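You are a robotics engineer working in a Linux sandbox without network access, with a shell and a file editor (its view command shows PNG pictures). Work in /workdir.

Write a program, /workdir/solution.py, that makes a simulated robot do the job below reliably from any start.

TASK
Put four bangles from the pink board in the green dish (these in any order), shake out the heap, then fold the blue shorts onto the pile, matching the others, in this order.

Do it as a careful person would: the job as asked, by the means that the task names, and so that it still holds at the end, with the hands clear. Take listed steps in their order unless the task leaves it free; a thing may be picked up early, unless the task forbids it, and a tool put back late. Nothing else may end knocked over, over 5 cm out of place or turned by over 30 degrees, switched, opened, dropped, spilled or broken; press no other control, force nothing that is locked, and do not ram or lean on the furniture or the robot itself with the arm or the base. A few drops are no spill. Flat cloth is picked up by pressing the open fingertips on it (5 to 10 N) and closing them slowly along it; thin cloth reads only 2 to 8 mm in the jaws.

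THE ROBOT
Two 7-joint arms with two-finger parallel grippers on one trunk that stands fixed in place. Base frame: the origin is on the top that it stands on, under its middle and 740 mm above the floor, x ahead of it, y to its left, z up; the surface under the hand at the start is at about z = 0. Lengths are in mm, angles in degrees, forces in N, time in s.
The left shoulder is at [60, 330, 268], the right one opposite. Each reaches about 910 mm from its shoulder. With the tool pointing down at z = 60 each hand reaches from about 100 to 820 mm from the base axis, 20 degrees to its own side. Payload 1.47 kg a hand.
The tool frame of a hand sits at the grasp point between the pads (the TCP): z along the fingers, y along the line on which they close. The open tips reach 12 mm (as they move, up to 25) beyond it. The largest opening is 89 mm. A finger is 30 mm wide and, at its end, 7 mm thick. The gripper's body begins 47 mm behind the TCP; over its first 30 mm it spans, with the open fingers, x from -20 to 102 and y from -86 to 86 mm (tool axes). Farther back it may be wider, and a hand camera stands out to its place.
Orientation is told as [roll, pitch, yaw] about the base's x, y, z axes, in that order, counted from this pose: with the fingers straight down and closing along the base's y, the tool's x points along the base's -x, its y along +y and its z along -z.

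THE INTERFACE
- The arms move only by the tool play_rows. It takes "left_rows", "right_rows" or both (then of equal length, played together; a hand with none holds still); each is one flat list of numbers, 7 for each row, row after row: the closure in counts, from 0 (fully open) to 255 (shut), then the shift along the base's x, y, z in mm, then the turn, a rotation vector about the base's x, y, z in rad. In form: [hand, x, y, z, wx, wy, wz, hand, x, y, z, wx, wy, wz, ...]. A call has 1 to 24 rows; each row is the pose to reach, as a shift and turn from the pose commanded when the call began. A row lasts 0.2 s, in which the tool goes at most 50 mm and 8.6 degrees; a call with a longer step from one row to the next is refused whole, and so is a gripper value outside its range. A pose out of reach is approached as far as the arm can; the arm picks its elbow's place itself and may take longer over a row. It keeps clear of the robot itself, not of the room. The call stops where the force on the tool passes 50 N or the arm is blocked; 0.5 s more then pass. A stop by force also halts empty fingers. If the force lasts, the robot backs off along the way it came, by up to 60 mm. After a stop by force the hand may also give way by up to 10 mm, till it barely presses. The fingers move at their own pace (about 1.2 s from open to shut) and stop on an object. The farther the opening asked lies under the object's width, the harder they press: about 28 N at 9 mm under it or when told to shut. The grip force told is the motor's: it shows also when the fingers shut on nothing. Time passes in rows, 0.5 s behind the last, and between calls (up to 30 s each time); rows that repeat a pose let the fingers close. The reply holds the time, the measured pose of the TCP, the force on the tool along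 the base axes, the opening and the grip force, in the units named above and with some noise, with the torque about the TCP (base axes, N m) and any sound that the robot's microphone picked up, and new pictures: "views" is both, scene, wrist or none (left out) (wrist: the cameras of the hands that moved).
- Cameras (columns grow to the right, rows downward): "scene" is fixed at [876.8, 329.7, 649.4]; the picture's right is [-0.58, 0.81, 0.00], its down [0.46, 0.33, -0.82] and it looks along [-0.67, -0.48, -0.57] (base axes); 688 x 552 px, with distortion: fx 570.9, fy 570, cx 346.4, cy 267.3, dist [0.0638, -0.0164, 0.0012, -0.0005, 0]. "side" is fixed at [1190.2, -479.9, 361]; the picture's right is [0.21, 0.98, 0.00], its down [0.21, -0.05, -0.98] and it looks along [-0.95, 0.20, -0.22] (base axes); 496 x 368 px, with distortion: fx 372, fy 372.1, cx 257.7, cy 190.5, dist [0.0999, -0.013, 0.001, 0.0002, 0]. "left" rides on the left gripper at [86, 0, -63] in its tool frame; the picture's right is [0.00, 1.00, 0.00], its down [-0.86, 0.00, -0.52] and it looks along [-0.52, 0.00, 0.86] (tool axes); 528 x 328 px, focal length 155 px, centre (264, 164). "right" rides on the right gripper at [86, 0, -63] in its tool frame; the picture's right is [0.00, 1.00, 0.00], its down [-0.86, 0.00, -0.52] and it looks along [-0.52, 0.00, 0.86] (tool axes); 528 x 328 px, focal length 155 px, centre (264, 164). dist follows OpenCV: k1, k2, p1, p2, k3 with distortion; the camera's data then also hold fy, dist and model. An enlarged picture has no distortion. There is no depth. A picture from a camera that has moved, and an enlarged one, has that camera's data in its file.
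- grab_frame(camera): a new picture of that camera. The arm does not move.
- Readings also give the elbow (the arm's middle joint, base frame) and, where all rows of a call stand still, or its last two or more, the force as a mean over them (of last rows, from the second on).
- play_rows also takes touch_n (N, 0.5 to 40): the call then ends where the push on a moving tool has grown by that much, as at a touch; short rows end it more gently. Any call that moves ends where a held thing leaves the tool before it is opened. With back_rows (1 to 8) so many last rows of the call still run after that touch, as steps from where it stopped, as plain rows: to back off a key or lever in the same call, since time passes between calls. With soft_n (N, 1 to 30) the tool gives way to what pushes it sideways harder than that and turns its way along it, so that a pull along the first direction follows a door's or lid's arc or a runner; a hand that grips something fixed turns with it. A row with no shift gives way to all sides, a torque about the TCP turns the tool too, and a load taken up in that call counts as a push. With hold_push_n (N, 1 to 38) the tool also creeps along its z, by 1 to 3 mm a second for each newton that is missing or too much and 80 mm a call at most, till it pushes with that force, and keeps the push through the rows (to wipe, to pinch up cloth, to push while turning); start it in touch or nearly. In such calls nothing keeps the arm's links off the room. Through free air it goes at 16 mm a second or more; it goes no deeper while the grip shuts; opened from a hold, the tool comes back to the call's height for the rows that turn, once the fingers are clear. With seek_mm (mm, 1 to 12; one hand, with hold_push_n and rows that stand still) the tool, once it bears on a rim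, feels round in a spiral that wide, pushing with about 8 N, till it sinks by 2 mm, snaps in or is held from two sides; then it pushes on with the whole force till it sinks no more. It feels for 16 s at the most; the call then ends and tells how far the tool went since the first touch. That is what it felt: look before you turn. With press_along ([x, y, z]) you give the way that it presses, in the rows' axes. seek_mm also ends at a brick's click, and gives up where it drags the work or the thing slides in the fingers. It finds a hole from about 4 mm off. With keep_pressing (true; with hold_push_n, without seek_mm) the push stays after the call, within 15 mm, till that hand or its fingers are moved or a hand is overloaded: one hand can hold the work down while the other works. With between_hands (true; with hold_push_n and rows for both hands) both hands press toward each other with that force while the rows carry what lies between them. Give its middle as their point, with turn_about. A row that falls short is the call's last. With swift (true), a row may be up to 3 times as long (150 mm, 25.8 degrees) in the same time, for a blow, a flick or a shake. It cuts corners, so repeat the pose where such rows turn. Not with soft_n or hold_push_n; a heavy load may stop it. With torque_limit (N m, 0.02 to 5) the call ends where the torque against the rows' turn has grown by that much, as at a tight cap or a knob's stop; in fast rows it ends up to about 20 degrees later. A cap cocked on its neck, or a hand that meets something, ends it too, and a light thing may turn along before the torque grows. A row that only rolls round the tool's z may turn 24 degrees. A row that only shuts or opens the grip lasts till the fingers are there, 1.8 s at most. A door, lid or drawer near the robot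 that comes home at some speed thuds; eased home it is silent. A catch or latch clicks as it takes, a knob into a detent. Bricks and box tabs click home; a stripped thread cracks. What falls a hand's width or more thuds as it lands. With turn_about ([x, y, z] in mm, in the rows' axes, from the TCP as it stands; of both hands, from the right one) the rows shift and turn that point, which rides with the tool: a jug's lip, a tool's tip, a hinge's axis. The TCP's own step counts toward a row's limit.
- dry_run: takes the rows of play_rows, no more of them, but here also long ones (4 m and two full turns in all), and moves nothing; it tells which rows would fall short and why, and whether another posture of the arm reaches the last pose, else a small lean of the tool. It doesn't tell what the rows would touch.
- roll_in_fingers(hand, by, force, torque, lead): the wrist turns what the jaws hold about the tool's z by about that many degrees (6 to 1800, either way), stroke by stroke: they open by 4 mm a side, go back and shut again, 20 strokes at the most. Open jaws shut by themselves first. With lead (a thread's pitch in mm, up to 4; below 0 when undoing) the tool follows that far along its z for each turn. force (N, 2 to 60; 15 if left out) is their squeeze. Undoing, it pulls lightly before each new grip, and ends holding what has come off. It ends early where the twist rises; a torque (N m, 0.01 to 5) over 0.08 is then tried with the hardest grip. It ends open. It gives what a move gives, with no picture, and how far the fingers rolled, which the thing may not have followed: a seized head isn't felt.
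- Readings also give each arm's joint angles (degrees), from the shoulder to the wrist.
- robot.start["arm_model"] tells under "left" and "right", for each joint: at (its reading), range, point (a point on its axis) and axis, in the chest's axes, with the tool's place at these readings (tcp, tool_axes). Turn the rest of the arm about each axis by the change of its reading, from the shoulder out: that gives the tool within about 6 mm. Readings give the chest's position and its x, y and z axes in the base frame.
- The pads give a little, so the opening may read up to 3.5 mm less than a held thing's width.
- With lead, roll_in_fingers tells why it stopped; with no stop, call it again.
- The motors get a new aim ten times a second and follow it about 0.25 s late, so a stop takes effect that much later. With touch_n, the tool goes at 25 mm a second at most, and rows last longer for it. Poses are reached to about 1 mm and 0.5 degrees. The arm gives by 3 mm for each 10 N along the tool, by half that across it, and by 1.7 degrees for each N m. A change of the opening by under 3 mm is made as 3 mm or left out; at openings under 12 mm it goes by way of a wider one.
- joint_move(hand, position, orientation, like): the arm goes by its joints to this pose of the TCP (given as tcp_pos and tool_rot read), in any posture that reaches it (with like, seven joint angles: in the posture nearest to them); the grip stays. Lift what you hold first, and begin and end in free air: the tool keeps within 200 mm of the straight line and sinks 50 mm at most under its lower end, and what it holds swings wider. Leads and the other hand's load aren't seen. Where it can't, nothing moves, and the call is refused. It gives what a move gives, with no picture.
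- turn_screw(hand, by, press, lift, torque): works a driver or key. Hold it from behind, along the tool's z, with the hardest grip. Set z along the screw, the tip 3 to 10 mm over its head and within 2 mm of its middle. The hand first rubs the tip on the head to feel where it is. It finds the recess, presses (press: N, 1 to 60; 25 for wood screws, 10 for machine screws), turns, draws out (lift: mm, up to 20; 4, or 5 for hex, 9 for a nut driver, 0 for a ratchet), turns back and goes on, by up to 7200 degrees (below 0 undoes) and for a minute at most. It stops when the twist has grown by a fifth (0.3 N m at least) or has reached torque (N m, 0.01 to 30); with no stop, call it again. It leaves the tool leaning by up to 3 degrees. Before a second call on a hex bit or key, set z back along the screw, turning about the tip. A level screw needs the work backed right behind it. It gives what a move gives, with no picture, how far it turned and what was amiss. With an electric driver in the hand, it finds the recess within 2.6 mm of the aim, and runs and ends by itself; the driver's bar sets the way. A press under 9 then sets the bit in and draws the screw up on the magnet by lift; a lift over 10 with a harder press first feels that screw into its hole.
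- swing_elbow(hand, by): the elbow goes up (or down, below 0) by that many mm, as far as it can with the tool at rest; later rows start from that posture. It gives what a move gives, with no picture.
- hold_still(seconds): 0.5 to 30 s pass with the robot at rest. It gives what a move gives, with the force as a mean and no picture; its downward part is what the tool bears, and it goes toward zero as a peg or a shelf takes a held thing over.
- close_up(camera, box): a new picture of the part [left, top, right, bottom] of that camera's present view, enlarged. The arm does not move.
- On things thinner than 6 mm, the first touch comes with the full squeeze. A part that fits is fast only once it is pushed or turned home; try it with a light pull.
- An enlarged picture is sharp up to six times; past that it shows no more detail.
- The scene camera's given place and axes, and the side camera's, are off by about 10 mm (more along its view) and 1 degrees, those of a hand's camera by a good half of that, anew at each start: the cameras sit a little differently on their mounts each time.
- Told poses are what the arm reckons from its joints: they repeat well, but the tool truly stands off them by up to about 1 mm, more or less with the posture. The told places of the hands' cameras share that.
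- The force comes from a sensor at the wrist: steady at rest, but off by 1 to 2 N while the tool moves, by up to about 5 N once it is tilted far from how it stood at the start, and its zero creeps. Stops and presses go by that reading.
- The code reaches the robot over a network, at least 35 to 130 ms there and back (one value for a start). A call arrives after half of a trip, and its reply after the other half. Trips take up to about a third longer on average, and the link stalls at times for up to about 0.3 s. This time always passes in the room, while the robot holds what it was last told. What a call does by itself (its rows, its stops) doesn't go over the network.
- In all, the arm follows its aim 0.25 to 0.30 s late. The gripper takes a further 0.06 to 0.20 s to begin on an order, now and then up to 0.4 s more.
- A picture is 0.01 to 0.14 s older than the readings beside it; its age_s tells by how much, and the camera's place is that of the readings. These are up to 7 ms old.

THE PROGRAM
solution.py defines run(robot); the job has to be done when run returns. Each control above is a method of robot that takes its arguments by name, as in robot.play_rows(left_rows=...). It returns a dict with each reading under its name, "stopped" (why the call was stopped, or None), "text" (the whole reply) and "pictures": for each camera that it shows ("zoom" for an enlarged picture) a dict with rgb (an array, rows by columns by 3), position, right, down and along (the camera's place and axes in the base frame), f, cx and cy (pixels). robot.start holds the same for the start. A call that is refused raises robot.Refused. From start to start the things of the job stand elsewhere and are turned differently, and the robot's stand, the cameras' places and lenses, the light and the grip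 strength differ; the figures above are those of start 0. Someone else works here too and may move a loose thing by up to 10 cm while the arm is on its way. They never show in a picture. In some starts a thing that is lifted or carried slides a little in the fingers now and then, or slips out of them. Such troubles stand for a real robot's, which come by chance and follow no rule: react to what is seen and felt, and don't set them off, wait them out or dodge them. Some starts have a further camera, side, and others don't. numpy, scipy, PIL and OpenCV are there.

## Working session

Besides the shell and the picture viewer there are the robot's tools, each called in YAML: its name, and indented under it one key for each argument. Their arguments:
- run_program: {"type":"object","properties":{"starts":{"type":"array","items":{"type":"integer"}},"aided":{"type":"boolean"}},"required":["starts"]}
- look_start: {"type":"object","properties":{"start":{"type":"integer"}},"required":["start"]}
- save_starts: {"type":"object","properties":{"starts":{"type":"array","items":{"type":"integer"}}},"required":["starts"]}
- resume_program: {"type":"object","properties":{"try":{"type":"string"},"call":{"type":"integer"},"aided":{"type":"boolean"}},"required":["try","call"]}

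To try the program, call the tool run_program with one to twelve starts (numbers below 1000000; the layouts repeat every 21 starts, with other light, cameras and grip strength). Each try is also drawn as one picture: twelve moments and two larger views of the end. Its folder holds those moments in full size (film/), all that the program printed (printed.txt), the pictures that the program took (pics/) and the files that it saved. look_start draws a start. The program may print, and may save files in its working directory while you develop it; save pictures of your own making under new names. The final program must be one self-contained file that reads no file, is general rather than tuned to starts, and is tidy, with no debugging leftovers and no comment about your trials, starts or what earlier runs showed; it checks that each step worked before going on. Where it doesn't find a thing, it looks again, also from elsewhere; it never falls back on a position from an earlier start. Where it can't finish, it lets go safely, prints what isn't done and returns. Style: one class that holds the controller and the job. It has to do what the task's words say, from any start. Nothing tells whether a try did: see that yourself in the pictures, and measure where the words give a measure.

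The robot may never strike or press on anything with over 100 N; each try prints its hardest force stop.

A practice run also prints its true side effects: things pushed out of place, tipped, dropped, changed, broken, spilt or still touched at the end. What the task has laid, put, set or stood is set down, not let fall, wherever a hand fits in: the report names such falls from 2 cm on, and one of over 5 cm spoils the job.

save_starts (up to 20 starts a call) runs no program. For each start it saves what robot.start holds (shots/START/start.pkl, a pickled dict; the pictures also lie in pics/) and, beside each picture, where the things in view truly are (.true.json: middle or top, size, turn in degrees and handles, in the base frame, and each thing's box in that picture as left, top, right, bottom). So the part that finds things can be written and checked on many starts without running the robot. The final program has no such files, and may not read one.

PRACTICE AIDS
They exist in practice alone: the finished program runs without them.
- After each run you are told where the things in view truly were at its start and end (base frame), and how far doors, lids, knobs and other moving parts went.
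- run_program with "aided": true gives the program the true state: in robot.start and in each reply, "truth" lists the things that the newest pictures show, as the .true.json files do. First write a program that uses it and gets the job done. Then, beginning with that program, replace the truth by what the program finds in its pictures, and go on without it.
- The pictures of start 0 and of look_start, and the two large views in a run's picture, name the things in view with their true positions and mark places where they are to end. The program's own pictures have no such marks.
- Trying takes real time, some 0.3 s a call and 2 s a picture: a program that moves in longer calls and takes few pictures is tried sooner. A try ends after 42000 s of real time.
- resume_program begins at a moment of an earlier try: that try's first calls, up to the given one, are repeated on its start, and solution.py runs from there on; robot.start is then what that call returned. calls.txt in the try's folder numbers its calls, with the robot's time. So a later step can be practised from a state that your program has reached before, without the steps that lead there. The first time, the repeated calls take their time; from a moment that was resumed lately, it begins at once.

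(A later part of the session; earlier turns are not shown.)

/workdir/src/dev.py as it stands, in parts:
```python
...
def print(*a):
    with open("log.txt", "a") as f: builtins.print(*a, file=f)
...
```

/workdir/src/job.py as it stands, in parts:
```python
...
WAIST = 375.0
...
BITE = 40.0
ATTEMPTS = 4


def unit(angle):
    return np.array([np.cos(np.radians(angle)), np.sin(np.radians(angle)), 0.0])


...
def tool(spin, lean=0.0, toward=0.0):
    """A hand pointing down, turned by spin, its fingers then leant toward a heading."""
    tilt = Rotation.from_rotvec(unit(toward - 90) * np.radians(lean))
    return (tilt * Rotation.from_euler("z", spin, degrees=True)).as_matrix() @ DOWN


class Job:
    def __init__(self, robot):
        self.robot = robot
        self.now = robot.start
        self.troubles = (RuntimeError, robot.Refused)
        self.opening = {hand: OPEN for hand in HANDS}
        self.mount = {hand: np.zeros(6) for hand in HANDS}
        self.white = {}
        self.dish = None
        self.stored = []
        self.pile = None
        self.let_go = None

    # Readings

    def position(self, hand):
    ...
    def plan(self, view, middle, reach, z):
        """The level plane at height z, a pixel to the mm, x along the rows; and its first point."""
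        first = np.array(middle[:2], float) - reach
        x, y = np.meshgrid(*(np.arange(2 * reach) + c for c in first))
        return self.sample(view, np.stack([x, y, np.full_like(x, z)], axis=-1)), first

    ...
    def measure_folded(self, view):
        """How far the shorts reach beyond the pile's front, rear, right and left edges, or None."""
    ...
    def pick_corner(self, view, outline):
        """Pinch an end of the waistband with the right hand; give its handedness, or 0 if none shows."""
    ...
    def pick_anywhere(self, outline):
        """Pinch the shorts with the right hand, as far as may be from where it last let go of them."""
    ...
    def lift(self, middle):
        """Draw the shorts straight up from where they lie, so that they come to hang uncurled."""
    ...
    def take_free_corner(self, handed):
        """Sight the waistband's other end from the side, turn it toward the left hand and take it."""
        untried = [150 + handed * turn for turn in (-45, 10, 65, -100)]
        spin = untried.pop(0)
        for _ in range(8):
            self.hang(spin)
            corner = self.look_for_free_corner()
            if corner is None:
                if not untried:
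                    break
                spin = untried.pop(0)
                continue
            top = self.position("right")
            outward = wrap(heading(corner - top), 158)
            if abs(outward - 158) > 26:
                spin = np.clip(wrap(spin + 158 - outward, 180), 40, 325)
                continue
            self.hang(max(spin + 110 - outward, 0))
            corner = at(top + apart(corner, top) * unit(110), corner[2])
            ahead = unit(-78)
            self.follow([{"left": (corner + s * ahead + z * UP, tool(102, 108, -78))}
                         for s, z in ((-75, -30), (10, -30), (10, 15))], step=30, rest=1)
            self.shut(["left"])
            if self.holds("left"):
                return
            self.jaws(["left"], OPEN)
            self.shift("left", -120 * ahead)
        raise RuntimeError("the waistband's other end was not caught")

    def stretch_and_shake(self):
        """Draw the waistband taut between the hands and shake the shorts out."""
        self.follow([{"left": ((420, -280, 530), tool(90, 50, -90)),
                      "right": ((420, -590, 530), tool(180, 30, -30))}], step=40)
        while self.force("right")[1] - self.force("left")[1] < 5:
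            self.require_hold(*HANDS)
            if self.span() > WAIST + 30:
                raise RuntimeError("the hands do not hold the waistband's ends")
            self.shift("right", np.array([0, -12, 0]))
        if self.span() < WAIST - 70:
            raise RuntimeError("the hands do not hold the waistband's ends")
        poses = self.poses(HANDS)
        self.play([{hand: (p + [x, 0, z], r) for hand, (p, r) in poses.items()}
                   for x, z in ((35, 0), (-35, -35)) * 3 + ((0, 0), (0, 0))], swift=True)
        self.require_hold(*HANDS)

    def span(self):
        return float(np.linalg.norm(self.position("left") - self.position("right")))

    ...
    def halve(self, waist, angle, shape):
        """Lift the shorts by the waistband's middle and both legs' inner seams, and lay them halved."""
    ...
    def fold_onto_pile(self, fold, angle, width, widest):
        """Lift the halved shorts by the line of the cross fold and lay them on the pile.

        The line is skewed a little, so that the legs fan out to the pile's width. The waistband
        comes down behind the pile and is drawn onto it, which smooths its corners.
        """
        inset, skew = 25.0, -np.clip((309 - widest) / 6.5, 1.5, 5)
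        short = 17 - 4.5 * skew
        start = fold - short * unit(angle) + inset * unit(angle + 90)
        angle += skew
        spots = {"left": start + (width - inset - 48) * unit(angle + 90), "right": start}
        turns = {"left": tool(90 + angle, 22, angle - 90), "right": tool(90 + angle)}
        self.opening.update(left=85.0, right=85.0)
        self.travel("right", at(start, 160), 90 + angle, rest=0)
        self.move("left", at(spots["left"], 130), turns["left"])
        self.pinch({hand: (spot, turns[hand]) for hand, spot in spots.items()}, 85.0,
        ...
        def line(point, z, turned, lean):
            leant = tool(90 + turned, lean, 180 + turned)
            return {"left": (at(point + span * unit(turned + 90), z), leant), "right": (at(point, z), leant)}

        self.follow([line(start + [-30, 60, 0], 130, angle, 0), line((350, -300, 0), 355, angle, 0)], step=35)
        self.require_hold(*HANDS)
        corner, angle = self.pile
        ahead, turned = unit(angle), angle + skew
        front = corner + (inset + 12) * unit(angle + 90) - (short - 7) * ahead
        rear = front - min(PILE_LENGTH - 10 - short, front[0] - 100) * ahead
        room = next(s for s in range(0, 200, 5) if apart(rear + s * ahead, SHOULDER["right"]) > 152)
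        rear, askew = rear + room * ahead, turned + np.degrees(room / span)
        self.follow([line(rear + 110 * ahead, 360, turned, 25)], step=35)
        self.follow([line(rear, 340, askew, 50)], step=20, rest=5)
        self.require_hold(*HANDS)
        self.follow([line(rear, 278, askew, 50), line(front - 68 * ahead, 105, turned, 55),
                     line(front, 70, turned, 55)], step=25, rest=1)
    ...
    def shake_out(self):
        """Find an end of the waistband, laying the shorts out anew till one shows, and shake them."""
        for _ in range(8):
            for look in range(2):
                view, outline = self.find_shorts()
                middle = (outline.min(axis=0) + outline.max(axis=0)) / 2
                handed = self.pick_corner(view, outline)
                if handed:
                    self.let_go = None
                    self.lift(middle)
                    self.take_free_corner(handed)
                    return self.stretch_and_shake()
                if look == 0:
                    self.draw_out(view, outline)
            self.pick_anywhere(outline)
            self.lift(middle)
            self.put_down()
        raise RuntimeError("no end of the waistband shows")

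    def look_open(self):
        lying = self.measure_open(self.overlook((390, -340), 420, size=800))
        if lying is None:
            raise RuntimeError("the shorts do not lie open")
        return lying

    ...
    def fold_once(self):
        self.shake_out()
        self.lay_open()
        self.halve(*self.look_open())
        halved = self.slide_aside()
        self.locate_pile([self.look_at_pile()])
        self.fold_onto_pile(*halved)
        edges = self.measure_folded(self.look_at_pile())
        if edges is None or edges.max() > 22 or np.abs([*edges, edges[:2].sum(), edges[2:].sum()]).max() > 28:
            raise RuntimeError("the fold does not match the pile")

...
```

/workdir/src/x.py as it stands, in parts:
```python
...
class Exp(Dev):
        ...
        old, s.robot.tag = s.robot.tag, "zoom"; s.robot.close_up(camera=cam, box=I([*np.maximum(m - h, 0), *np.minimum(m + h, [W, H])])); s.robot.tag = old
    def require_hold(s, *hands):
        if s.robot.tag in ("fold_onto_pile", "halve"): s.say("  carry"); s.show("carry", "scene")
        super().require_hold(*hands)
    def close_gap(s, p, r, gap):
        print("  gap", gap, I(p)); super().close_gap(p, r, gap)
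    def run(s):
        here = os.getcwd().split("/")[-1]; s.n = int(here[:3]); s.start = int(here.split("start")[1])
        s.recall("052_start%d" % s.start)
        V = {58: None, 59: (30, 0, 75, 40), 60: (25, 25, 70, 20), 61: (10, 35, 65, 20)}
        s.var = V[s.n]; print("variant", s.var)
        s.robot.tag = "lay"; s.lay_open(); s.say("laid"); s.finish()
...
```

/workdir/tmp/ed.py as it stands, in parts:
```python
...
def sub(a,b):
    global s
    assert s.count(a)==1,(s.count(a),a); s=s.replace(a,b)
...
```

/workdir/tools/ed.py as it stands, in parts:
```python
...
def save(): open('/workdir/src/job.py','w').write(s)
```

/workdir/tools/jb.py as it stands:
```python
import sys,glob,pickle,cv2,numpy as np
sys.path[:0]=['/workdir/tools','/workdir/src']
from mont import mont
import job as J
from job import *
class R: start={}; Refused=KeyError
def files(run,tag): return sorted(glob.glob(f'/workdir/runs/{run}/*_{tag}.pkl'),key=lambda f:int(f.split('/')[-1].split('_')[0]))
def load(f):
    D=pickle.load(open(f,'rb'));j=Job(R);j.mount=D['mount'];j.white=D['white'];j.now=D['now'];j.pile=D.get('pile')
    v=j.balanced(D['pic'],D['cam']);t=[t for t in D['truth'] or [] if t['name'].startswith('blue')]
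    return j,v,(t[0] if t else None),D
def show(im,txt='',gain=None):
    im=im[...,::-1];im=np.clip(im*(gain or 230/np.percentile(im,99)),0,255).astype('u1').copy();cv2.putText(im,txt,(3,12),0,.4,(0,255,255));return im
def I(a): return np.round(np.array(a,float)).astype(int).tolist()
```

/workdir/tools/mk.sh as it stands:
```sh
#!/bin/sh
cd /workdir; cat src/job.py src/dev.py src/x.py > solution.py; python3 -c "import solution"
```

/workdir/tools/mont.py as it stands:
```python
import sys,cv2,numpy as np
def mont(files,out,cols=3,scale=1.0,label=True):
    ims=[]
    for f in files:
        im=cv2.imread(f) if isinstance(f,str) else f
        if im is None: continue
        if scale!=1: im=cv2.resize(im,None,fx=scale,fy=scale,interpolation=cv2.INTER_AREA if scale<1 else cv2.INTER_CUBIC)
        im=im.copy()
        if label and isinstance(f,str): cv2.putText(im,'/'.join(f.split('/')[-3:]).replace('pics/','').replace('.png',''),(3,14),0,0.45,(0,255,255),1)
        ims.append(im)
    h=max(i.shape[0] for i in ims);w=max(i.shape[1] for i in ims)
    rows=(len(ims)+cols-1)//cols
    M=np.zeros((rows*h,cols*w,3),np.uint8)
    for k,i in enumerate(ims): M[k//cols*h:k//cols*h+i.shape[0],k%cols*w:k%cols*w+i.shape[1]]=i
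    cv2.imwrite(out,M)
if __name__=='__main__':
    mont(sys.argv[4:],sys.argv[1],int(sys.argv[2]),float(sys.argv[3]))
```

```bash
cd /workdir; cat > tools/lay.py <<'E'
import sys;sys.path[:0]=['/workdir/tools']
from jb import *
# lay.py runs...: the zoom pictures and the enlarged views from above, a row for each run
rows=[];H=300
for R in sys.argv[1:]:
    R=glob.glob(f'/workdir/runs/{R}*')[0].split('/')[-1]
    fs=sorted(glob.glob(f'/workdir/runs/{R}/*.pkl'),key=lambda f:int(f.split('/')[-1].split('_')[0]));ims=[]
    P=[pickle.load(open(f,'rb')) for f in fs];first=True
    for f,D in zip(fs,P):
        if f.endswith('zoom.pkl'):
            i=D['pic']['rgb'][...,::-1].copy();ims.append(cv2.resize(np.clip(i*(230/np.percentile(i,99)),0,255).astype('u1'),(i.shape[1]*H//i.shape[0],H),interpolation=cv2.INTER_AREA))
        elif D['cam']=='right' and D['pic']['f']>170 and first:
            first=False;j,v,t,D=load(f);im,_=j.plan(v,(390,-330),330,8);im=cv2.resize(im[:,80:600],(H*520//660,H),interpolation=cv2.INTER_AREA);ims.append(show(im,R))
    rows.append(np.hstack(ims))
W=max(r.shape[1] for r in rows);cv2.imwrite('/workdir/tmp/a.png',np.vstack([np.pad(r,((0,0),(0,W-r.shape[1]),(0,0))) for r in rows]))
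E
python tools/lay.py 058 059 060 061; grep -h "variant\|folded\| top \|^  open\|halved (" runs/0{58,59,60,61}_start22/log.txt | sed 's/own.*open//; s/box.*//' | cut -c1-150
```

```text
variant None
  opening #2 t=186 | l p[200, -173, 44] f[0, -2, 0] g6.4/19 q[95, 21, -18, 132, 19, 10, -29] | r p[187, -490, 43] f[1, 2, -1] g7.2/12 q[-74, -23, 34, 
  open ([165, -335, 0], 6, [[190, 191], [292, 228]])
   flat  0.87 top 37.0 
  opening #14 t=204 | r p[564, -300, 16] f[1, 0, 2] g88.0/1 q[17, 27, -13, 121, 10, 33, -10]
  opening #15 t=207 | r p[566, -300, 28] f[1, 0, 7] g27.2/2 q[17, 26, -13, 120, 10, 35, -10]
  opening #32 t=252 | l p[232, -355, 62] f[0, 1, -1] g8.4/26 q[43, 51, 37, 93, -36, 19, 87] | r p[567, -389, 63] f[0, 0, -1] g4.8/28 q[-44, 32, 26, 11
  halved ([440, -425, 0], [-6, 261, 274])
   halved  0.46 top 39.0 
  opening #45 t=276 | r p[415, -500, 20] f[1, 3, 6] g80.8/2 q[-28, 11, 2, 145, 0, 25, 64]
  halved ([444, -503, 0], [-3, 256, 273])
   halved  0.47 top 40.0 
  opening #64 t=312 | l p[350, 139, 70] f[-1, -2, 2] g10.4/28 q[34, 35, -13, 105, 20, 96, -83] | r p[337, -39, 70] f[-1, 1, 1] g10.0/24 q[0, 43, 36, 1
  folded [7, 2, 4, -4] pile [370, -76, 38] 0.8
   end  0.29 top 87.0 
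variant (30, 0, 75, 40)
  opening #5 t=187 | l p[199, -175, 42] f[-1, 0, -2] g6.0/18 q[118, 28, -38, 128, -69, 22, 53] | r p[188, -488, 42] f[1, 1, 0] g6.8/12 q[-74, -24, 36,
  open ([172, -336, 0], 4, [[188, 191], [289, 243]])
   flat  0.87 top 35.0 
  opening #17 t=206 | r p[573, -308, 17] f[0, 0, 3] g85.6/2 q[16, 28, -13, 119, 11, 34, -10]
  opening #18 t=209 | r p[574, -308, 28] f[0, 0, 8] g22.0/1 q[16, 27, -14, 119, 11, 35, -9]
  opening #33 t=252 | r p[573, -308, 28] f[0, 0, 7] g6.4/9 q[-18, 28, 21, 118, -16, 36, 10]
  opening #38 t=269 | l p[231, -355, 62] f[1, 1, -1] g7.2/13 q[42, 52, 38, 92, -39, 20, 89] | r p[574, -391, 62] f[1, 0, -1] g4.8/28 q[-44, 34, 26, 10
  halved ([448, -422, 0], [-5, 265, 281])
   halved  0.46 top 40.0 
  opening #51 t=291 | r p[417, -500, 16] f[1, 4, 6] g80.4/2 q[-27, 12, 2, 145, 0, 24, 64]
  halved ([450, -435, 0], [-5, 270, 281])
   halved  0.46 top 45.0 
  opening #61 t=307 | r p[416, -499, 21] f[1, 3, 6] g80.8/2 q[-27, 10, 1, 145, 0, 24, 64]
  halved ([442, -524, 0], [-4, 271, 281])
   halved  0.47 top 45.0 
  opening #79 t=345 | l p[351, 153, 71] f[-1, -4, 4] g9.6/28 q[32, 34, -13, 106, 19, 96, -84] | r p[340, -39, 70] f[-2, 3, 2] g10.8/28 q[0, 44, 35, 10
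  folded [7, -6, 1, 6] pile [370, -76, 38] 0.8
   end  0.29 top 86.0 
variant (25, 25, 70, 20)
  opening #5 t=186 | l p[198, -175, 42] f[0, 0, 0] g6.0/18 q[107, 24, -31, 132, -25, 9, 10] | r p[186, -489, 43] f[1, 0, -1] g6.8/12 q[-75, -23, 35, 1
  open ([166, -336, 0], 5, [[189, 193], [291, 266]])
   flat  0.88 top 36.0 
  opening #17 t=205 | r p[567, -304, 18] f[1, 0, 4] g82.0/0 q[16, 27, -13, 120, 10, 34, -9]
  opening #18 t=208 | r p[568, -304, 28] f[0, 1, 6] g27.6/2 q[16, 26, -13, 120, 10, 35, -9]
  opening #27 t=231 | l p[229, -324, 28] f[1, 0, 7] g6.8/13 q[55, 60, 35, 67, -35, 62, 97]
  opening #30 t=240 | l p[230, -326, 28] f[0, 1, 7] g7.2/11 q[55, 61, 35, 66, -34, 63, 96]
  opening #41 t=268 | l p[233, -355, 62] f[1, 0, 0] g5.6/28 q[42, 52, 37, 93, -37, 19, 88] | r p[569, -390, 62] f[0, 0, -1] g4.8/28 q[-44, 33, 26, 110
  halved ([440, -424, 0], [-5, 264, 278])
   halved  0.46 top 41.0 
  opening #54 t=292 | r p[417, -499, 21] f[0, 3, 6] g80.8/2 q[-27, 11, 2, 145, 0, 25, 64]
  halved ([443, -520, 0], [-5, 267, 281])
   halved  0.46 top 40.0 
  opening #72 t=332 | l p[351, 148, 70] f[-1, -1, 3] g10.4/28 q[33, 34, -13, 106, 19, 95, -83] | r p[340, -40, 71] f[-2, 1, 2] g10.4/27 q[0, 44, 36, 1
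  folded [5, -2, 1, -16] pile [370, -76, 38] 0.8
   end  0.29 top 88.0 
variant (10, 35, 65, 20)
  opening #5 t=188 | l p[197, -175, 42] f[0, -1, -1] g6.0/19 q[98, 22, -23, 131, -37, 10, 19] | r p[188, -489, 43] f[1, 0, 0] g6.8/12 q[-75, -23, 36, 
  open ([168, -335, 0], 5, [[189, 195], [290, 266]])
   flat  0.89 top 37.0 
  opening #17 t=205 | r p[568, -305, 17] f[1, 0, 3] g85.6/2 q[16, 27, -13, 120, 10, 33, -10]
  opening #18 t=208 | r p[569, -304, 28] f[1, 1, 6] g31.6/1 q[16, 26, -13, 120, 10, 35, -9]
  opening #27 t=232 | l p[228, -324, 29] f[1, 0, 7] g7.2/11 q[54, 60, 36, 67, -35, 62, 97]
  opening #38 t=260 | l p[232, -355, 61] f[1, 0, -1] g5.6/20 q[43, 51, 36, 93, -36, 19, 87] | r p[570, -391, 63] f[0, 0, -1] g4.8/28 q[-46, 33, 28, 11
  halved ([446, -416, 0], [-3, 252, 264])
   halved  0.45 top 42.0 
  opening #51 t=283 | r p[415, -500, 21] f[1, 2, 4] g80.8/2 q[-26, 10, 1, 145, 0, 25, 64]
  halved ([443, -522, 0], [-5, 258, 262])
   halved  0.46 top 45.0 
  opening #69 t=323 | l p[350, 141, 71] f[-2, -1, 4] g8.8/28 q[33, 35, -12, 105, 20, 96, -83] | r p[337, -40, 70] f[-1, 2, 1] g9.6/28 q[0, 43, 35, 102
  folded [4, 5, 10, -30] pile [370, -76, 38] 0.8
   end  0.28 top 92.0 
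```

View /workdir/tmp/a.png

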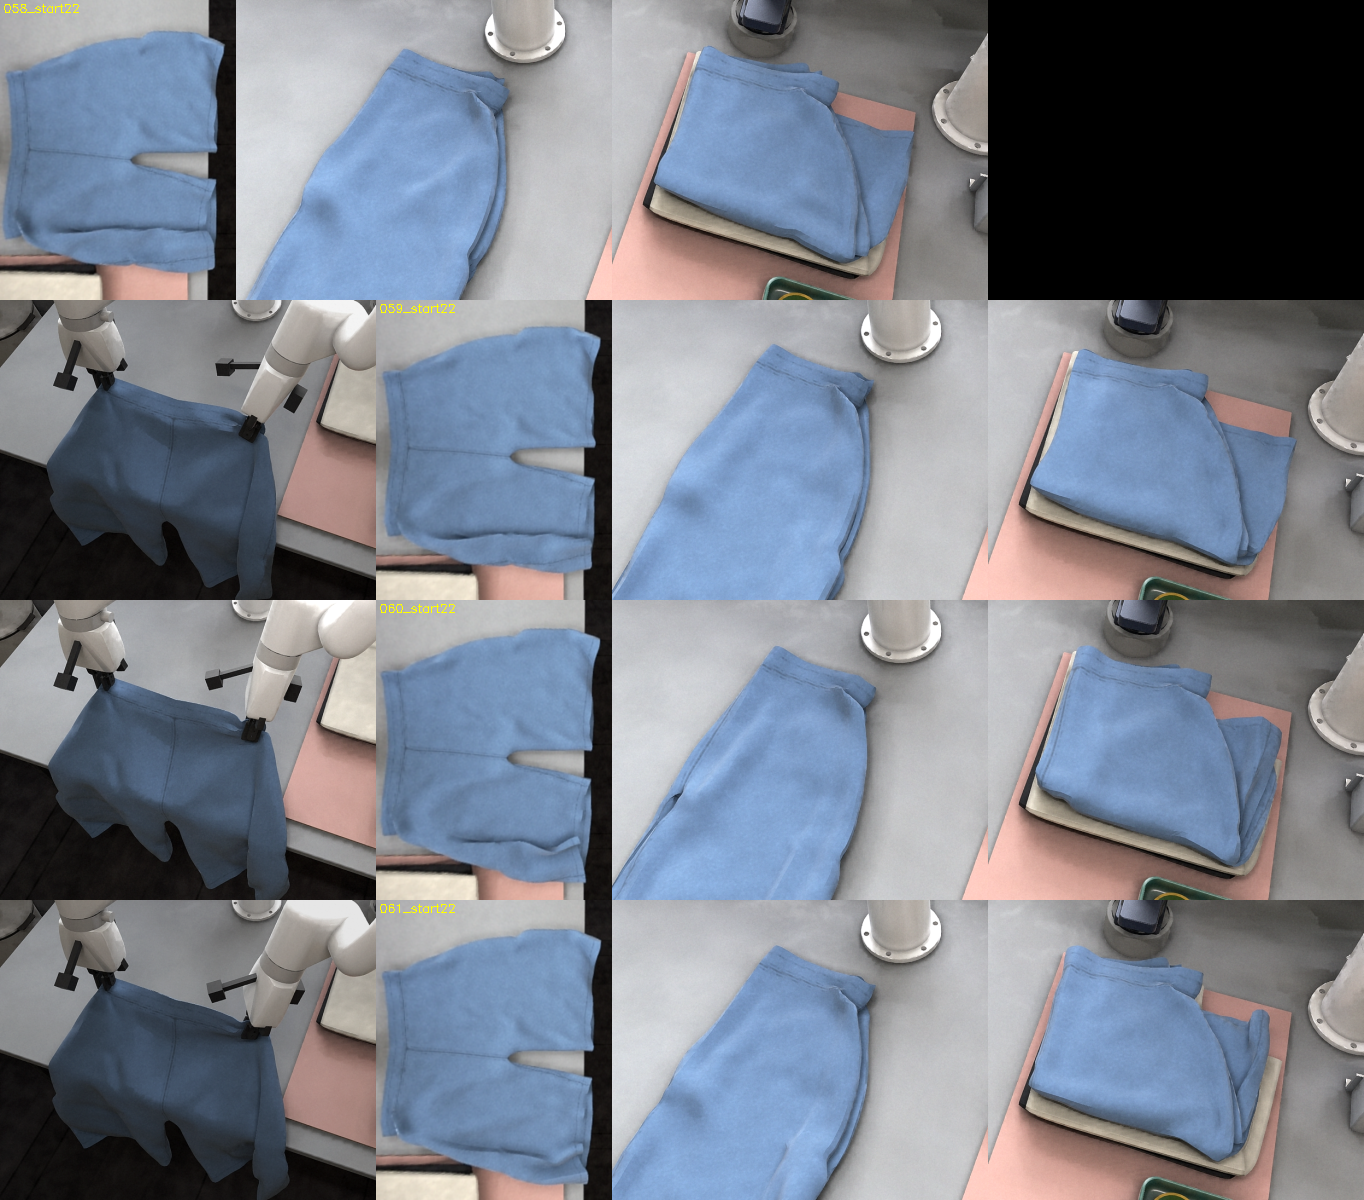

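```bash
cd /workdir; cat tools/fin.py; for f in runs/052_start*/log.txt runs/05[89]_*/log.txt runs/06*/log.txt; do echo $f $(grep "halved (" $f | tail -1 | sed 's/.*0\], //') $(grep "folded" $f | tail -1); done; grep -h "   end" runs/0{58,59,60,61}_start22/log.txt
```

```text
import sys;sys.path[:0]=['/workdir/tools']
from jb import *
import json
# fin.py run starts: final truth in the pile's frame
for s in sys.argv[2:]:
    fs=sorted(glob.glob(f'/workdir/runs/{sys.argv[1]}_start{s}/*.pkl'),key=lambda f:int(f.split('/')[-1].split('_')[0]))
    D=pickle.load(open(fs[-1],'rb'));T=D['truth']
    b=[t for t in T if t['name'].startswith('blue')]
    if not b: continue
    b=b[0]
    P=[t for t in json.load(open(glob.glob("/workdir/shots/%d/pics/*scene*.true.json" % (int(s) % 21))[0]))["things"] if t["name"].startswith("folded cream")][0]
    ang=P['yaw']-90;c=np.array(P['centre'])
    f=lambda p:[int(round((np.array(p)-c)@unit(ang+a))) for a in (0,90)]+[int(p[2])]
    if s==sys.argv[2]: print({k:v for k,v in b.items()}); print(P)
    B=np.array([f(p) for p in b['corners']])
    print(s,'size',b.get('size'),'yaw',round(wrap(b.get('yaw',0)-P['yaw'],0,90),1),'c',f(b['centre']),'top',b['top_z'],'own',[f(p) for p in b['own_corners']],'neck',f(b['neck']),'box',B[:,:2].tolist())
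runs/052_start21/log.txt [-5, 276, 295]) The bangles are in the dish and the shorts lie folded on the pile.
runs/052_start22/log.txt [-6, 269, 290]) The bangles are in the dish and the shorts lie folded on the pile.
runs/052_start25/log.txt [-3, 261, 281]) The bangles are in the dish and the shorts lie folded on the pile.
runs/052_start27/log.txt [-5, 262, 274]) The bangles are in the dish and the shorts lie folded on the pile.
runs/052_start31/log.txt [-7, 270, 288]) The bangles are in the dish and the shorts lie folded on the pile.
runs/052_start32/log.txt [-8, 267, 284]) The bangles are in the dish and the shorts lie folded on the pile.
runs/052_start33/log.txt [-5, 271, 292]) The bangles are in the dish and the shorts lie folded on the pile.
runs/052_start34/log.txt [-3, 265, 281]) The bangles are in the dish and the shorts lie folded on the pile.
runs/052_start35/log.txt
runs/052_start36/log.txt [-3, 271, 291]) The bangles are in the dish and the shorts lie folded on the pile.
runs/052_start37/log.txt [-1, 264, 282]) The bangles are in the dish and the shorts lie folded on the pile.
runs/052_start38/log.txt [-9, 262, 276]) The bangles are in the dish and the shorts lie folded on the pile.
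runs/058_start22/log.txt [-3, 256, 273]) folded [7, 2, 4, -4] pile [370, -76, 38] 0.8
runs/059_start22/log.txt [-4, 271, 281]) folded [7, -6, 1, 6] pile [370, -76, 38] 0.8
runs/060_start22/log.txt [-5, 267, 281]) folded [5, -2, 1, -16] pile [370, -76, 38] 0.8
runs/061_start22/log.txt [-5, 258, 262]) folded [4, 5, 10, -30] pile [370, -76, 38] 0.8
   end own [[170, 229, 57], [202, 184, 45], [127, 118, 86], [94, 91, 55]] neck [105, -53, 64] open 0.29 top 87.0 box [[356, 192, 60], [165, 228, 70], [106, -69, 58], [339, -77, 63]]
   end own [[179, 237, 60], [205, 179, 45], [118, 107, 86], [102, 104, 56]] neck [106, -65, 60] open 0.29 top 86.0 box [[359, 203, 49], [177, 237, 73], [106, -65, 60], [342, -76, 63]]
   end own [[164, 201, 76], [196, 192, 45], [115, 113, 84], [99, 84, 53]] neck [110, -60, 71] open 0.29 top 88.0 box [[358, 197, 50], [166, 220, 58], [108, -70, 55], [344, -61, 69]]
   end own [[150, 188, 82], [200, 178, 45], [117, 101, 86], [91, 67, 55]] neck [110, -75, 67] open 0.28 top 92.0 box [[346, -73, 64], [362, 175, 72], [152, 199, 73], [113, -86, 59]]
```

```bash
cd /workdir; for f in runs/052_start*/log.txt; do echo $f $(grep "halved (" $f | tail -1 | sed 's/.*0\], //') $(grep "  folded" $f | tail -1); done; python - <<'E'
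import sys;sys.path[:0]=['/workdir/tools']
from jb import *
import json
for s in (21,22,25,27,31,32,33,34,36,37,38):
    fs=sorted(glob.glob(f'/workdir/runs/052_start{s}/*.pkl'),key=lambda f:int(f.split('/')[-1].split('_')[0]))
    j,v,t,D=load(fs[-2])
    P=[t for t in json.load(open(glob.glob("/workdir/shots/%d/pics/*scene*.true.json" % (int(s) % 21))[0]))["things"] if t["name"].startswith("folded cream")][0]
    a=P['yaw']-90;pc = np.array(P["centre"]) + 140 * unit(a) - 159.5 * unit(a+90)
    own=j.measure_folded(v);err=(j.pile[0]-pc)[:2],j.pile[1]-a;j.pile=(pc,a);print(s,I(own),I(j.measure_folded(v)),I(err[0]),round(err[1],1))
E
```

```text
runs/052_start21/log.txt [-5, 276, 295]) folded [2, 6, -2, -1] pile [375, -132, 38] -2.8
runs/052_start22/log.txt [-6, 269, 290]) folded [8, 7, -2, -7] pile [370, -76, 38] 0.8
runs/052_start25/log.txt [-3, 261, 281]) folded [12, 4, 1, -13] pile [383, -65, 38] 5.0
runs/052_start27/log.txt [-5, 262, 274]) folded [10, 3, -2, -1] pile [392, -70, 38] 4.3
runs/052_start31/log.txt [-7, 270, 288]) folded [11, 2, -3, -11] pile [397, -112, 38] -0.1
runs/052_start32/log.txt [-8, 267, 284]) folded [11, 3, 0, -14] pile [380, -192, 38] 4.5
runs/052_start33/log.txt [-5, 271, 292]) folded [8, 3, 5, -9] pile [389, -224, 38] -0.6
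runs/052_start34/log.txt [-3, 265, 281]) folded [4, 2, -4, -7] pile [390, -101, 38] 7.8
runs/052_start35/log.txt
runs/052_start36/log.txt [-3, 271, 291]) folded [11, 6, -2, -6] pile [382, -201, 38] 1.3
runs/052_start37/log.txt [-1, 264, 282]) folded [1, 8, 6, -16] pile [386, -65, 38] 5.9
runs/052_start38/log.txt [-9, 262, 276]) folded [5, 9, 11, -11] pile [387, -145, 38] 2.3
21 [2, 6, -2, -1] [1, 8, -6, 2] [-4, 1] -0.8
22 [8, 7, -2, -7] [3, 11, -3, -5] [-2, 3] 0.8
25 [12, 4, 1, -13] [10, 6, -2, -10] [-2, 3] 0.0
27 [10, 3, -2, -1] [5, 7, -4, 0] [-4, 2] 0.3
31 [11, 2, -3, -11] [11, 4, -6, -7] [-1, 3] -0.1
32 [11, 3, 0, -14] [11, 5, -2, -10] [-3, 2] -0.5
33 [8, 3, 5, -9] [7, 6, 1, -7] [-5, 0] -0.6
34 [4, 2, -4, -7] [3, 4, -6, -5] [-2, 1] -0.2
36 [11, 6, -2, -6] [11, 7, -6, -4] [-3, 0] -0.7
37 [1, 8, 6, -16] [-6, 13, 7, -16] [-3, 2] 0.9
38 [5, 9, 11, -11] [4, 12, 6, -6] [-4, 1] -0.7
```

```bash
cd /workdir; awk '/with the shorts/{p=1} p' runs/050_start10/log.txt | grep -v "joint_move\|opening\|fold_once" | cut -c1-170 | sed 's/q\[[^]]*\]//g; s/| l p[^|]*//' | head -60; cat tools/tt.py
```

```text
with the shorts: forced at slide_aside
put_down #168 t=257 | r p[322, -370, 380] f[0, 0, -1] g49.6/0 
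  corners [(2.03, [-25, -157], -11), (0.62, [2, 31], -16)]
pick_corner #174 t=263 | r p[318, -299, 382] f[0, -1, -1] g88.7/0 q[-64, -71, 27, 132, 38, 104,
  corners [(1.93, [-25, -157], -11), (0.42, [-24, -159], 84)]
pick_corner #180 t=270 | r p[319, -299, 382] f[0, 0, -1] g88.4/0 q[-64, -71, 27, 133, 38, 103, 
  shut #186 t=284 | r p[509, -178, 30] f[0, -2, 8] g7.7/24 
pick_anywhere #186 t=284 | r p[509, -178, 30] f[0, -2, 8] g7.7/24 
lift #188 t=290 | r p[407, -281, 620] f[-1, -1, -5] g5.6/20 
put_down #195 t=304 | r p[-9, -680, 200] f[0, 0, 0] g50.0/0 
  corners [(0.96, [7, -179], -164), (0.78, [8, -177], 112)]
  corners [(1.19, [6, -178], -166), (0.73, [8, -175], 112)]
  shut #209 t=323 | r p[246, -704, 28] f[-1, 0, 7] g5.3/28 
pick_corner #209 t=323 | r p[246, -704, 28] f[-1, 0, 7] g5.3/28 
lift #211 t=328 | r p[120, -675, 620] f[0, 0, -3] g4.8/28 
  W2 False true [416.0, -414.0, 96.0]
  W2 [464, -377, 284] true [430.0, -399.0, 95.0]
  W2 False true [409.0, -447.0, 96.0]
  W2 False true [449.0, -371.0, 98.0]
  W2 [542, -356, 300] true [414.0, -459.0, 96.0]
  W2 [339, -346, 281] true [476.0, -380.0, 101.0]
  shut #265 t=419 
take_free_corner #265 t=419 | r p[420, -421, 631] f[0, -1, -5] g4.1/28 q[-46, -18, 16, 71, 17
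stretch_and_shake #266 t=423 | r p[420, -587, 530] f[-1, 4, -2] g4.4/28 q[-26, -23, -8, 100, -
with the shorts: the hands do not hold the waistband's ends
put_down #275 t=442 | r p[-10, -680, 201] f[0, 0, 0] g50.0/0 
  corners [(-0.81, [85, -26], 133), (-2.36, [-373, -153], -67)]
pick_corner #281 t=447 | r p[130, -580, 440] f[0, -1, -1] g88.7/0 q[-73, -40, -8, 117, 9, 100, 
  corners [(-2.74, [-125, -150], -70), (-3.0, [-373, -154], -66)]
pick_corner #287 t=451 | r p[128, -581, 440] f[0, -1, -1] g88.7/0 q[-74, -40, -8, 117, 9, 100, 
  shut #293 t=463 | r p[314, -404, 34] f[-1, -2, 8] g11.2/18 
pick_anywhere #293 t=463 | r p[314, -404, 34] f[-1, -2, 8] g11.2/18 q[-28, -14, 15, 171, 9, 23,
lift #295 t=468 | r p[242, -629, 620] f[0, 0, -4] g8.3/28 
put_down #302 t=484 | r p[-10, -680, 201] f[0, 0, 0] g50.0/0 
  corners [(0.18, [56, 102], -15), (-0.2, [52, 101], -97)]
pick_corner #308 t=489 | r p[87, -588, 439] f[0, -1, -1] g88.7/0 q[-75, -39, -12, 116, 6, 101, 
  corners [(0.29, [56, 102], -15), (-0.13, [52, 101], -97)]
pick_corner #314 t=494 | r p[89, -588, 440] f[0, -1, -1] g88.7/0 q[-75, -39, -12, 116, 7, 101, 
  shut #320 t=506 | r p[360, -606, 34] f[-1, -1, 8] g7.1/24 
pick_anywhere #320 t=506 | r p[360, -606, 34] f[-1, -1, 8] g7.1/24 q[-41, 10, -1, 142, 0, 27, 3
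lift #322 t=513 | r p[182, -658, 620] f[0, 0, -4] g6.5/22 
put_down #329 t=527 | r p[-10, -680, 200] f[0, 0, 0] g49.6/0 
  corners [(-0.59, [175, 161], -57), (-1.08, [-7, 12], -102)]
pick_corner #335 t=532 | r p[119, -583, 440] f[0, -1, -1] g88.7/0 q[-73, -40, -9, 117, 8, 100, -
  corners [(-0.75, [175, 161], -56), (-1.17, [-6, 12], -102)]
pick_corner #341 t=535 | r p[118, -583, 440] f[0, -1, -1] g88.7/0 q[-73, -40, -10, 117, 8, 100, 
  shut #347 t=548 | r p[372, -517, 29] f[-2, -1, 8] g13.9/21 
pick_anywhere #347 t=548 | r p[372, -517, 29] f[-2, -1, 8] g13.9/21 
lift #349 t=553 | r p[232, -635, 620] f[0, 0, -4] g13.3/20 
put_down #356 t=567 | r p[-10, -680, 200] f[0, 0, 0] g50.0/0 
  corners [(-0.71, [-238, -236], 123), (-0.92, [-227, -232], 54)]
pick_corner #362 t=572 | r p[99, -586, 440] f[0, -1, -1] g88.7/0 q[-74, -39, -12, 116, 7, 101, -
  corners [(-0.45, [-239, -236], 123), (-1.44, [-228, -233], 52)]
pick_corner #368 t=575 | r p[98, -587, 440] f[0, -1, -1] g88.7/0 q[-75, -39, -11, 116, 7, 101, -
  shut #374 t=588 | r p[342, -452, 30] f[-1, -1, 6] g5.3/28 
pick_anywhere #374 t=588 | r p[342, -452, 30] f[-1, -1, 6] g5.3/28 q[-61, -6, 40, 162, 10, 23, 2
lift #376 t=594 | r p[196, -653, 620] f[0, 0, -4] g5.3/28 
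put_down #383 t=608 | r p[-10, -680, 199] f[0, 0, 0] g49.6/0 
  corners [(0.08, [-176, -166], 105), (-0.5, [-271, -220], 166)]
pick_corner #389 t=613 | r p[111, -586, 440] f[0, -1, -1] g88.4/0 q[-79, -38, -7, 116, 10, 101, 
import sys;sys.path[:0]=['/workdir/tools']
from jb import *
# tt.py run_start ...: the state before each pick_anywhere / lift (red: waist corners, green: hem corners, yellow: finder)
ims=[]
for a in sys.argv[1:]:
    R=a.replace('_','_start');L=[load(f) for f in files(R,'fold_once')];last=None
    for j,v,t,D in L:
        if v['focal']<160 or not t: continue
        key=np.array(t['own_corners'])
        if last is not None and np.abs(key-last).max()<25: continue
        last=key
        o=j.cloth_outline(v,(270,-440),520)
        if o is None: continue
        mid=(o.min(0)+o.max(0))/2;im,first=j.plan(v,mid,310,8);im=show(im)
        for n,c in enumerate(t['own_corners']):
            c=np.array(c,float);org=j.camera(v)[0];c=org+(c-org)*(org[2]-8)/(org[2]-c[2])
            cv2.circle(im,tuple(I(c[:2]-first)),9,(0,255,0) if n<2 else (0,0,255),2)
        W=j.waist_corners(v,o)
        for s,tip,al,dn in W:
            if s>0.6: cv2.line(im,tuple(I(tip[:2]-first)),tuple(I((tip+60*al)[:2]-first)),(0,255,255),3)
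        im=cv2.resize(np.ascontiguousarray(im.transpose(1,0,2)[::-1,::-1]),(260,260),interpolation=cv2.INTER_AREA)
        cv2.putText(im,'%s %d '%(a[4:],D['now']['time'])+' '.join('%.1f'%w[0] for w in W[:2]),(3,14),0,.45,(0,0,255));ims.append(im)
mont(ims,'/workdir/tmp/a.png',6)
```

```bash
cd /workdir; cat tools/ed.py; python - <<'E'
import sys;sys.path[:0]=['/workdir/tools']
from ed import *
sub('ATTEMPTS = 4\n','ATTEMPTS = 10\nPATIENCE = 1600.0\n')
sub('''        self.let_go = None

    # Readings''','''        self.let_go = None
        self.misses = 0

    # Readings''')
sub('''((420, -280, 530), tool(90, 50, -90)),
                      "right": ((420, -590, 530), tool(180, 30, -30))}], step=40)''','''((420, -280, 530), tool(90, 50, -90)),
                      "right": ((420, -566, 530), tool(180, 30, -30))}], step=40)''')
sub('if self.span() < WAIST - 70:','if self.span() < WAIST - 88:')
sub('short = 17 - 4.5 * skew','short = 23 - 4.5 * skew')
sub('front = corner + (inset + 12) * unit(angle + 90) - (short - 7) * ahead','front = corner + (inset + 12 + max(276 - widest, 0) / 2) * unit(angle + 90) - (short - 10) * ahead')
sub('''        for _ in range(8):
            for look in range(2):''','''        while self.now["time"] < PATIENCE:
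            for look in range(2):''')
sub('''                handed = self.pick_corner(view, outline)
                if handed:
                    self.let_go = None
''','''                handed = self.pick_corner(view, outline) if self.misses < 3 else 0
                if handed:
                    self.let_go, self.misses = None, self.misses + 1
''')
sub('''            self.pick_anywhere(outline)
            self.lift(middle)
''','''            self.misses = 0
            self.pick_anywhere(outline)
            self.lift(middle)
''')
sub('''        self.halve(*self.look_open())
''','''        lying = self.look_open()
        self.misses = 0
        self.halve(*lying)
''')
save()
E
cp src/x.py src/x_061.py; cp src/x0.py src/x.py; cat >> src/x.py <<'E'
        super().run()
E
sh tools/mk.sh; cp src/job.py src/job_062.py; diff src/job_052.py src/job.py | grep -c .
```

```text
import re
s=open('/workdir/src/job.py').read()
def sub(a,b):
    global s
    assert s.count(a)==1,(s.count(a),a); s=s.replace(a,b)
def method(name,new):
    global s
    m=re.search(r'    def '+name+r'\(.*?(?=\n    def |\n    @|\n    # |\n\ndef run)',s,re.S); assert m,name
    s=s[:m.start()]+(new.strip('\n')+'\n' if new else '')+s[m.end()+(0 if new else 1):]
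def save(): open('/workdir/src/job.py','w').write(s)
47
```

```bash
cd /workdir; python - <<'E'
s=open('src/x0.py').read()
a=s.index('    def require_hold');b=s.index('    def close_gap')
s=s[:a]+s[b:];open('src/x0.py','w').write(s);open('src/x.py','w').write(s+'        super().run()\n')
E
sh tools/mk.sh; tail -5 solution.py
```

```text
    def close_gap(s, p, r, gap):
        print("  gap", gap, I(p)); super().close_gap(p, r, gap)
    def run(s):
        here = os.getcwd().split("/")[-1]; s.n = int(here[:3]); s.start = int(here.split("start")[1])
        super().run()
```

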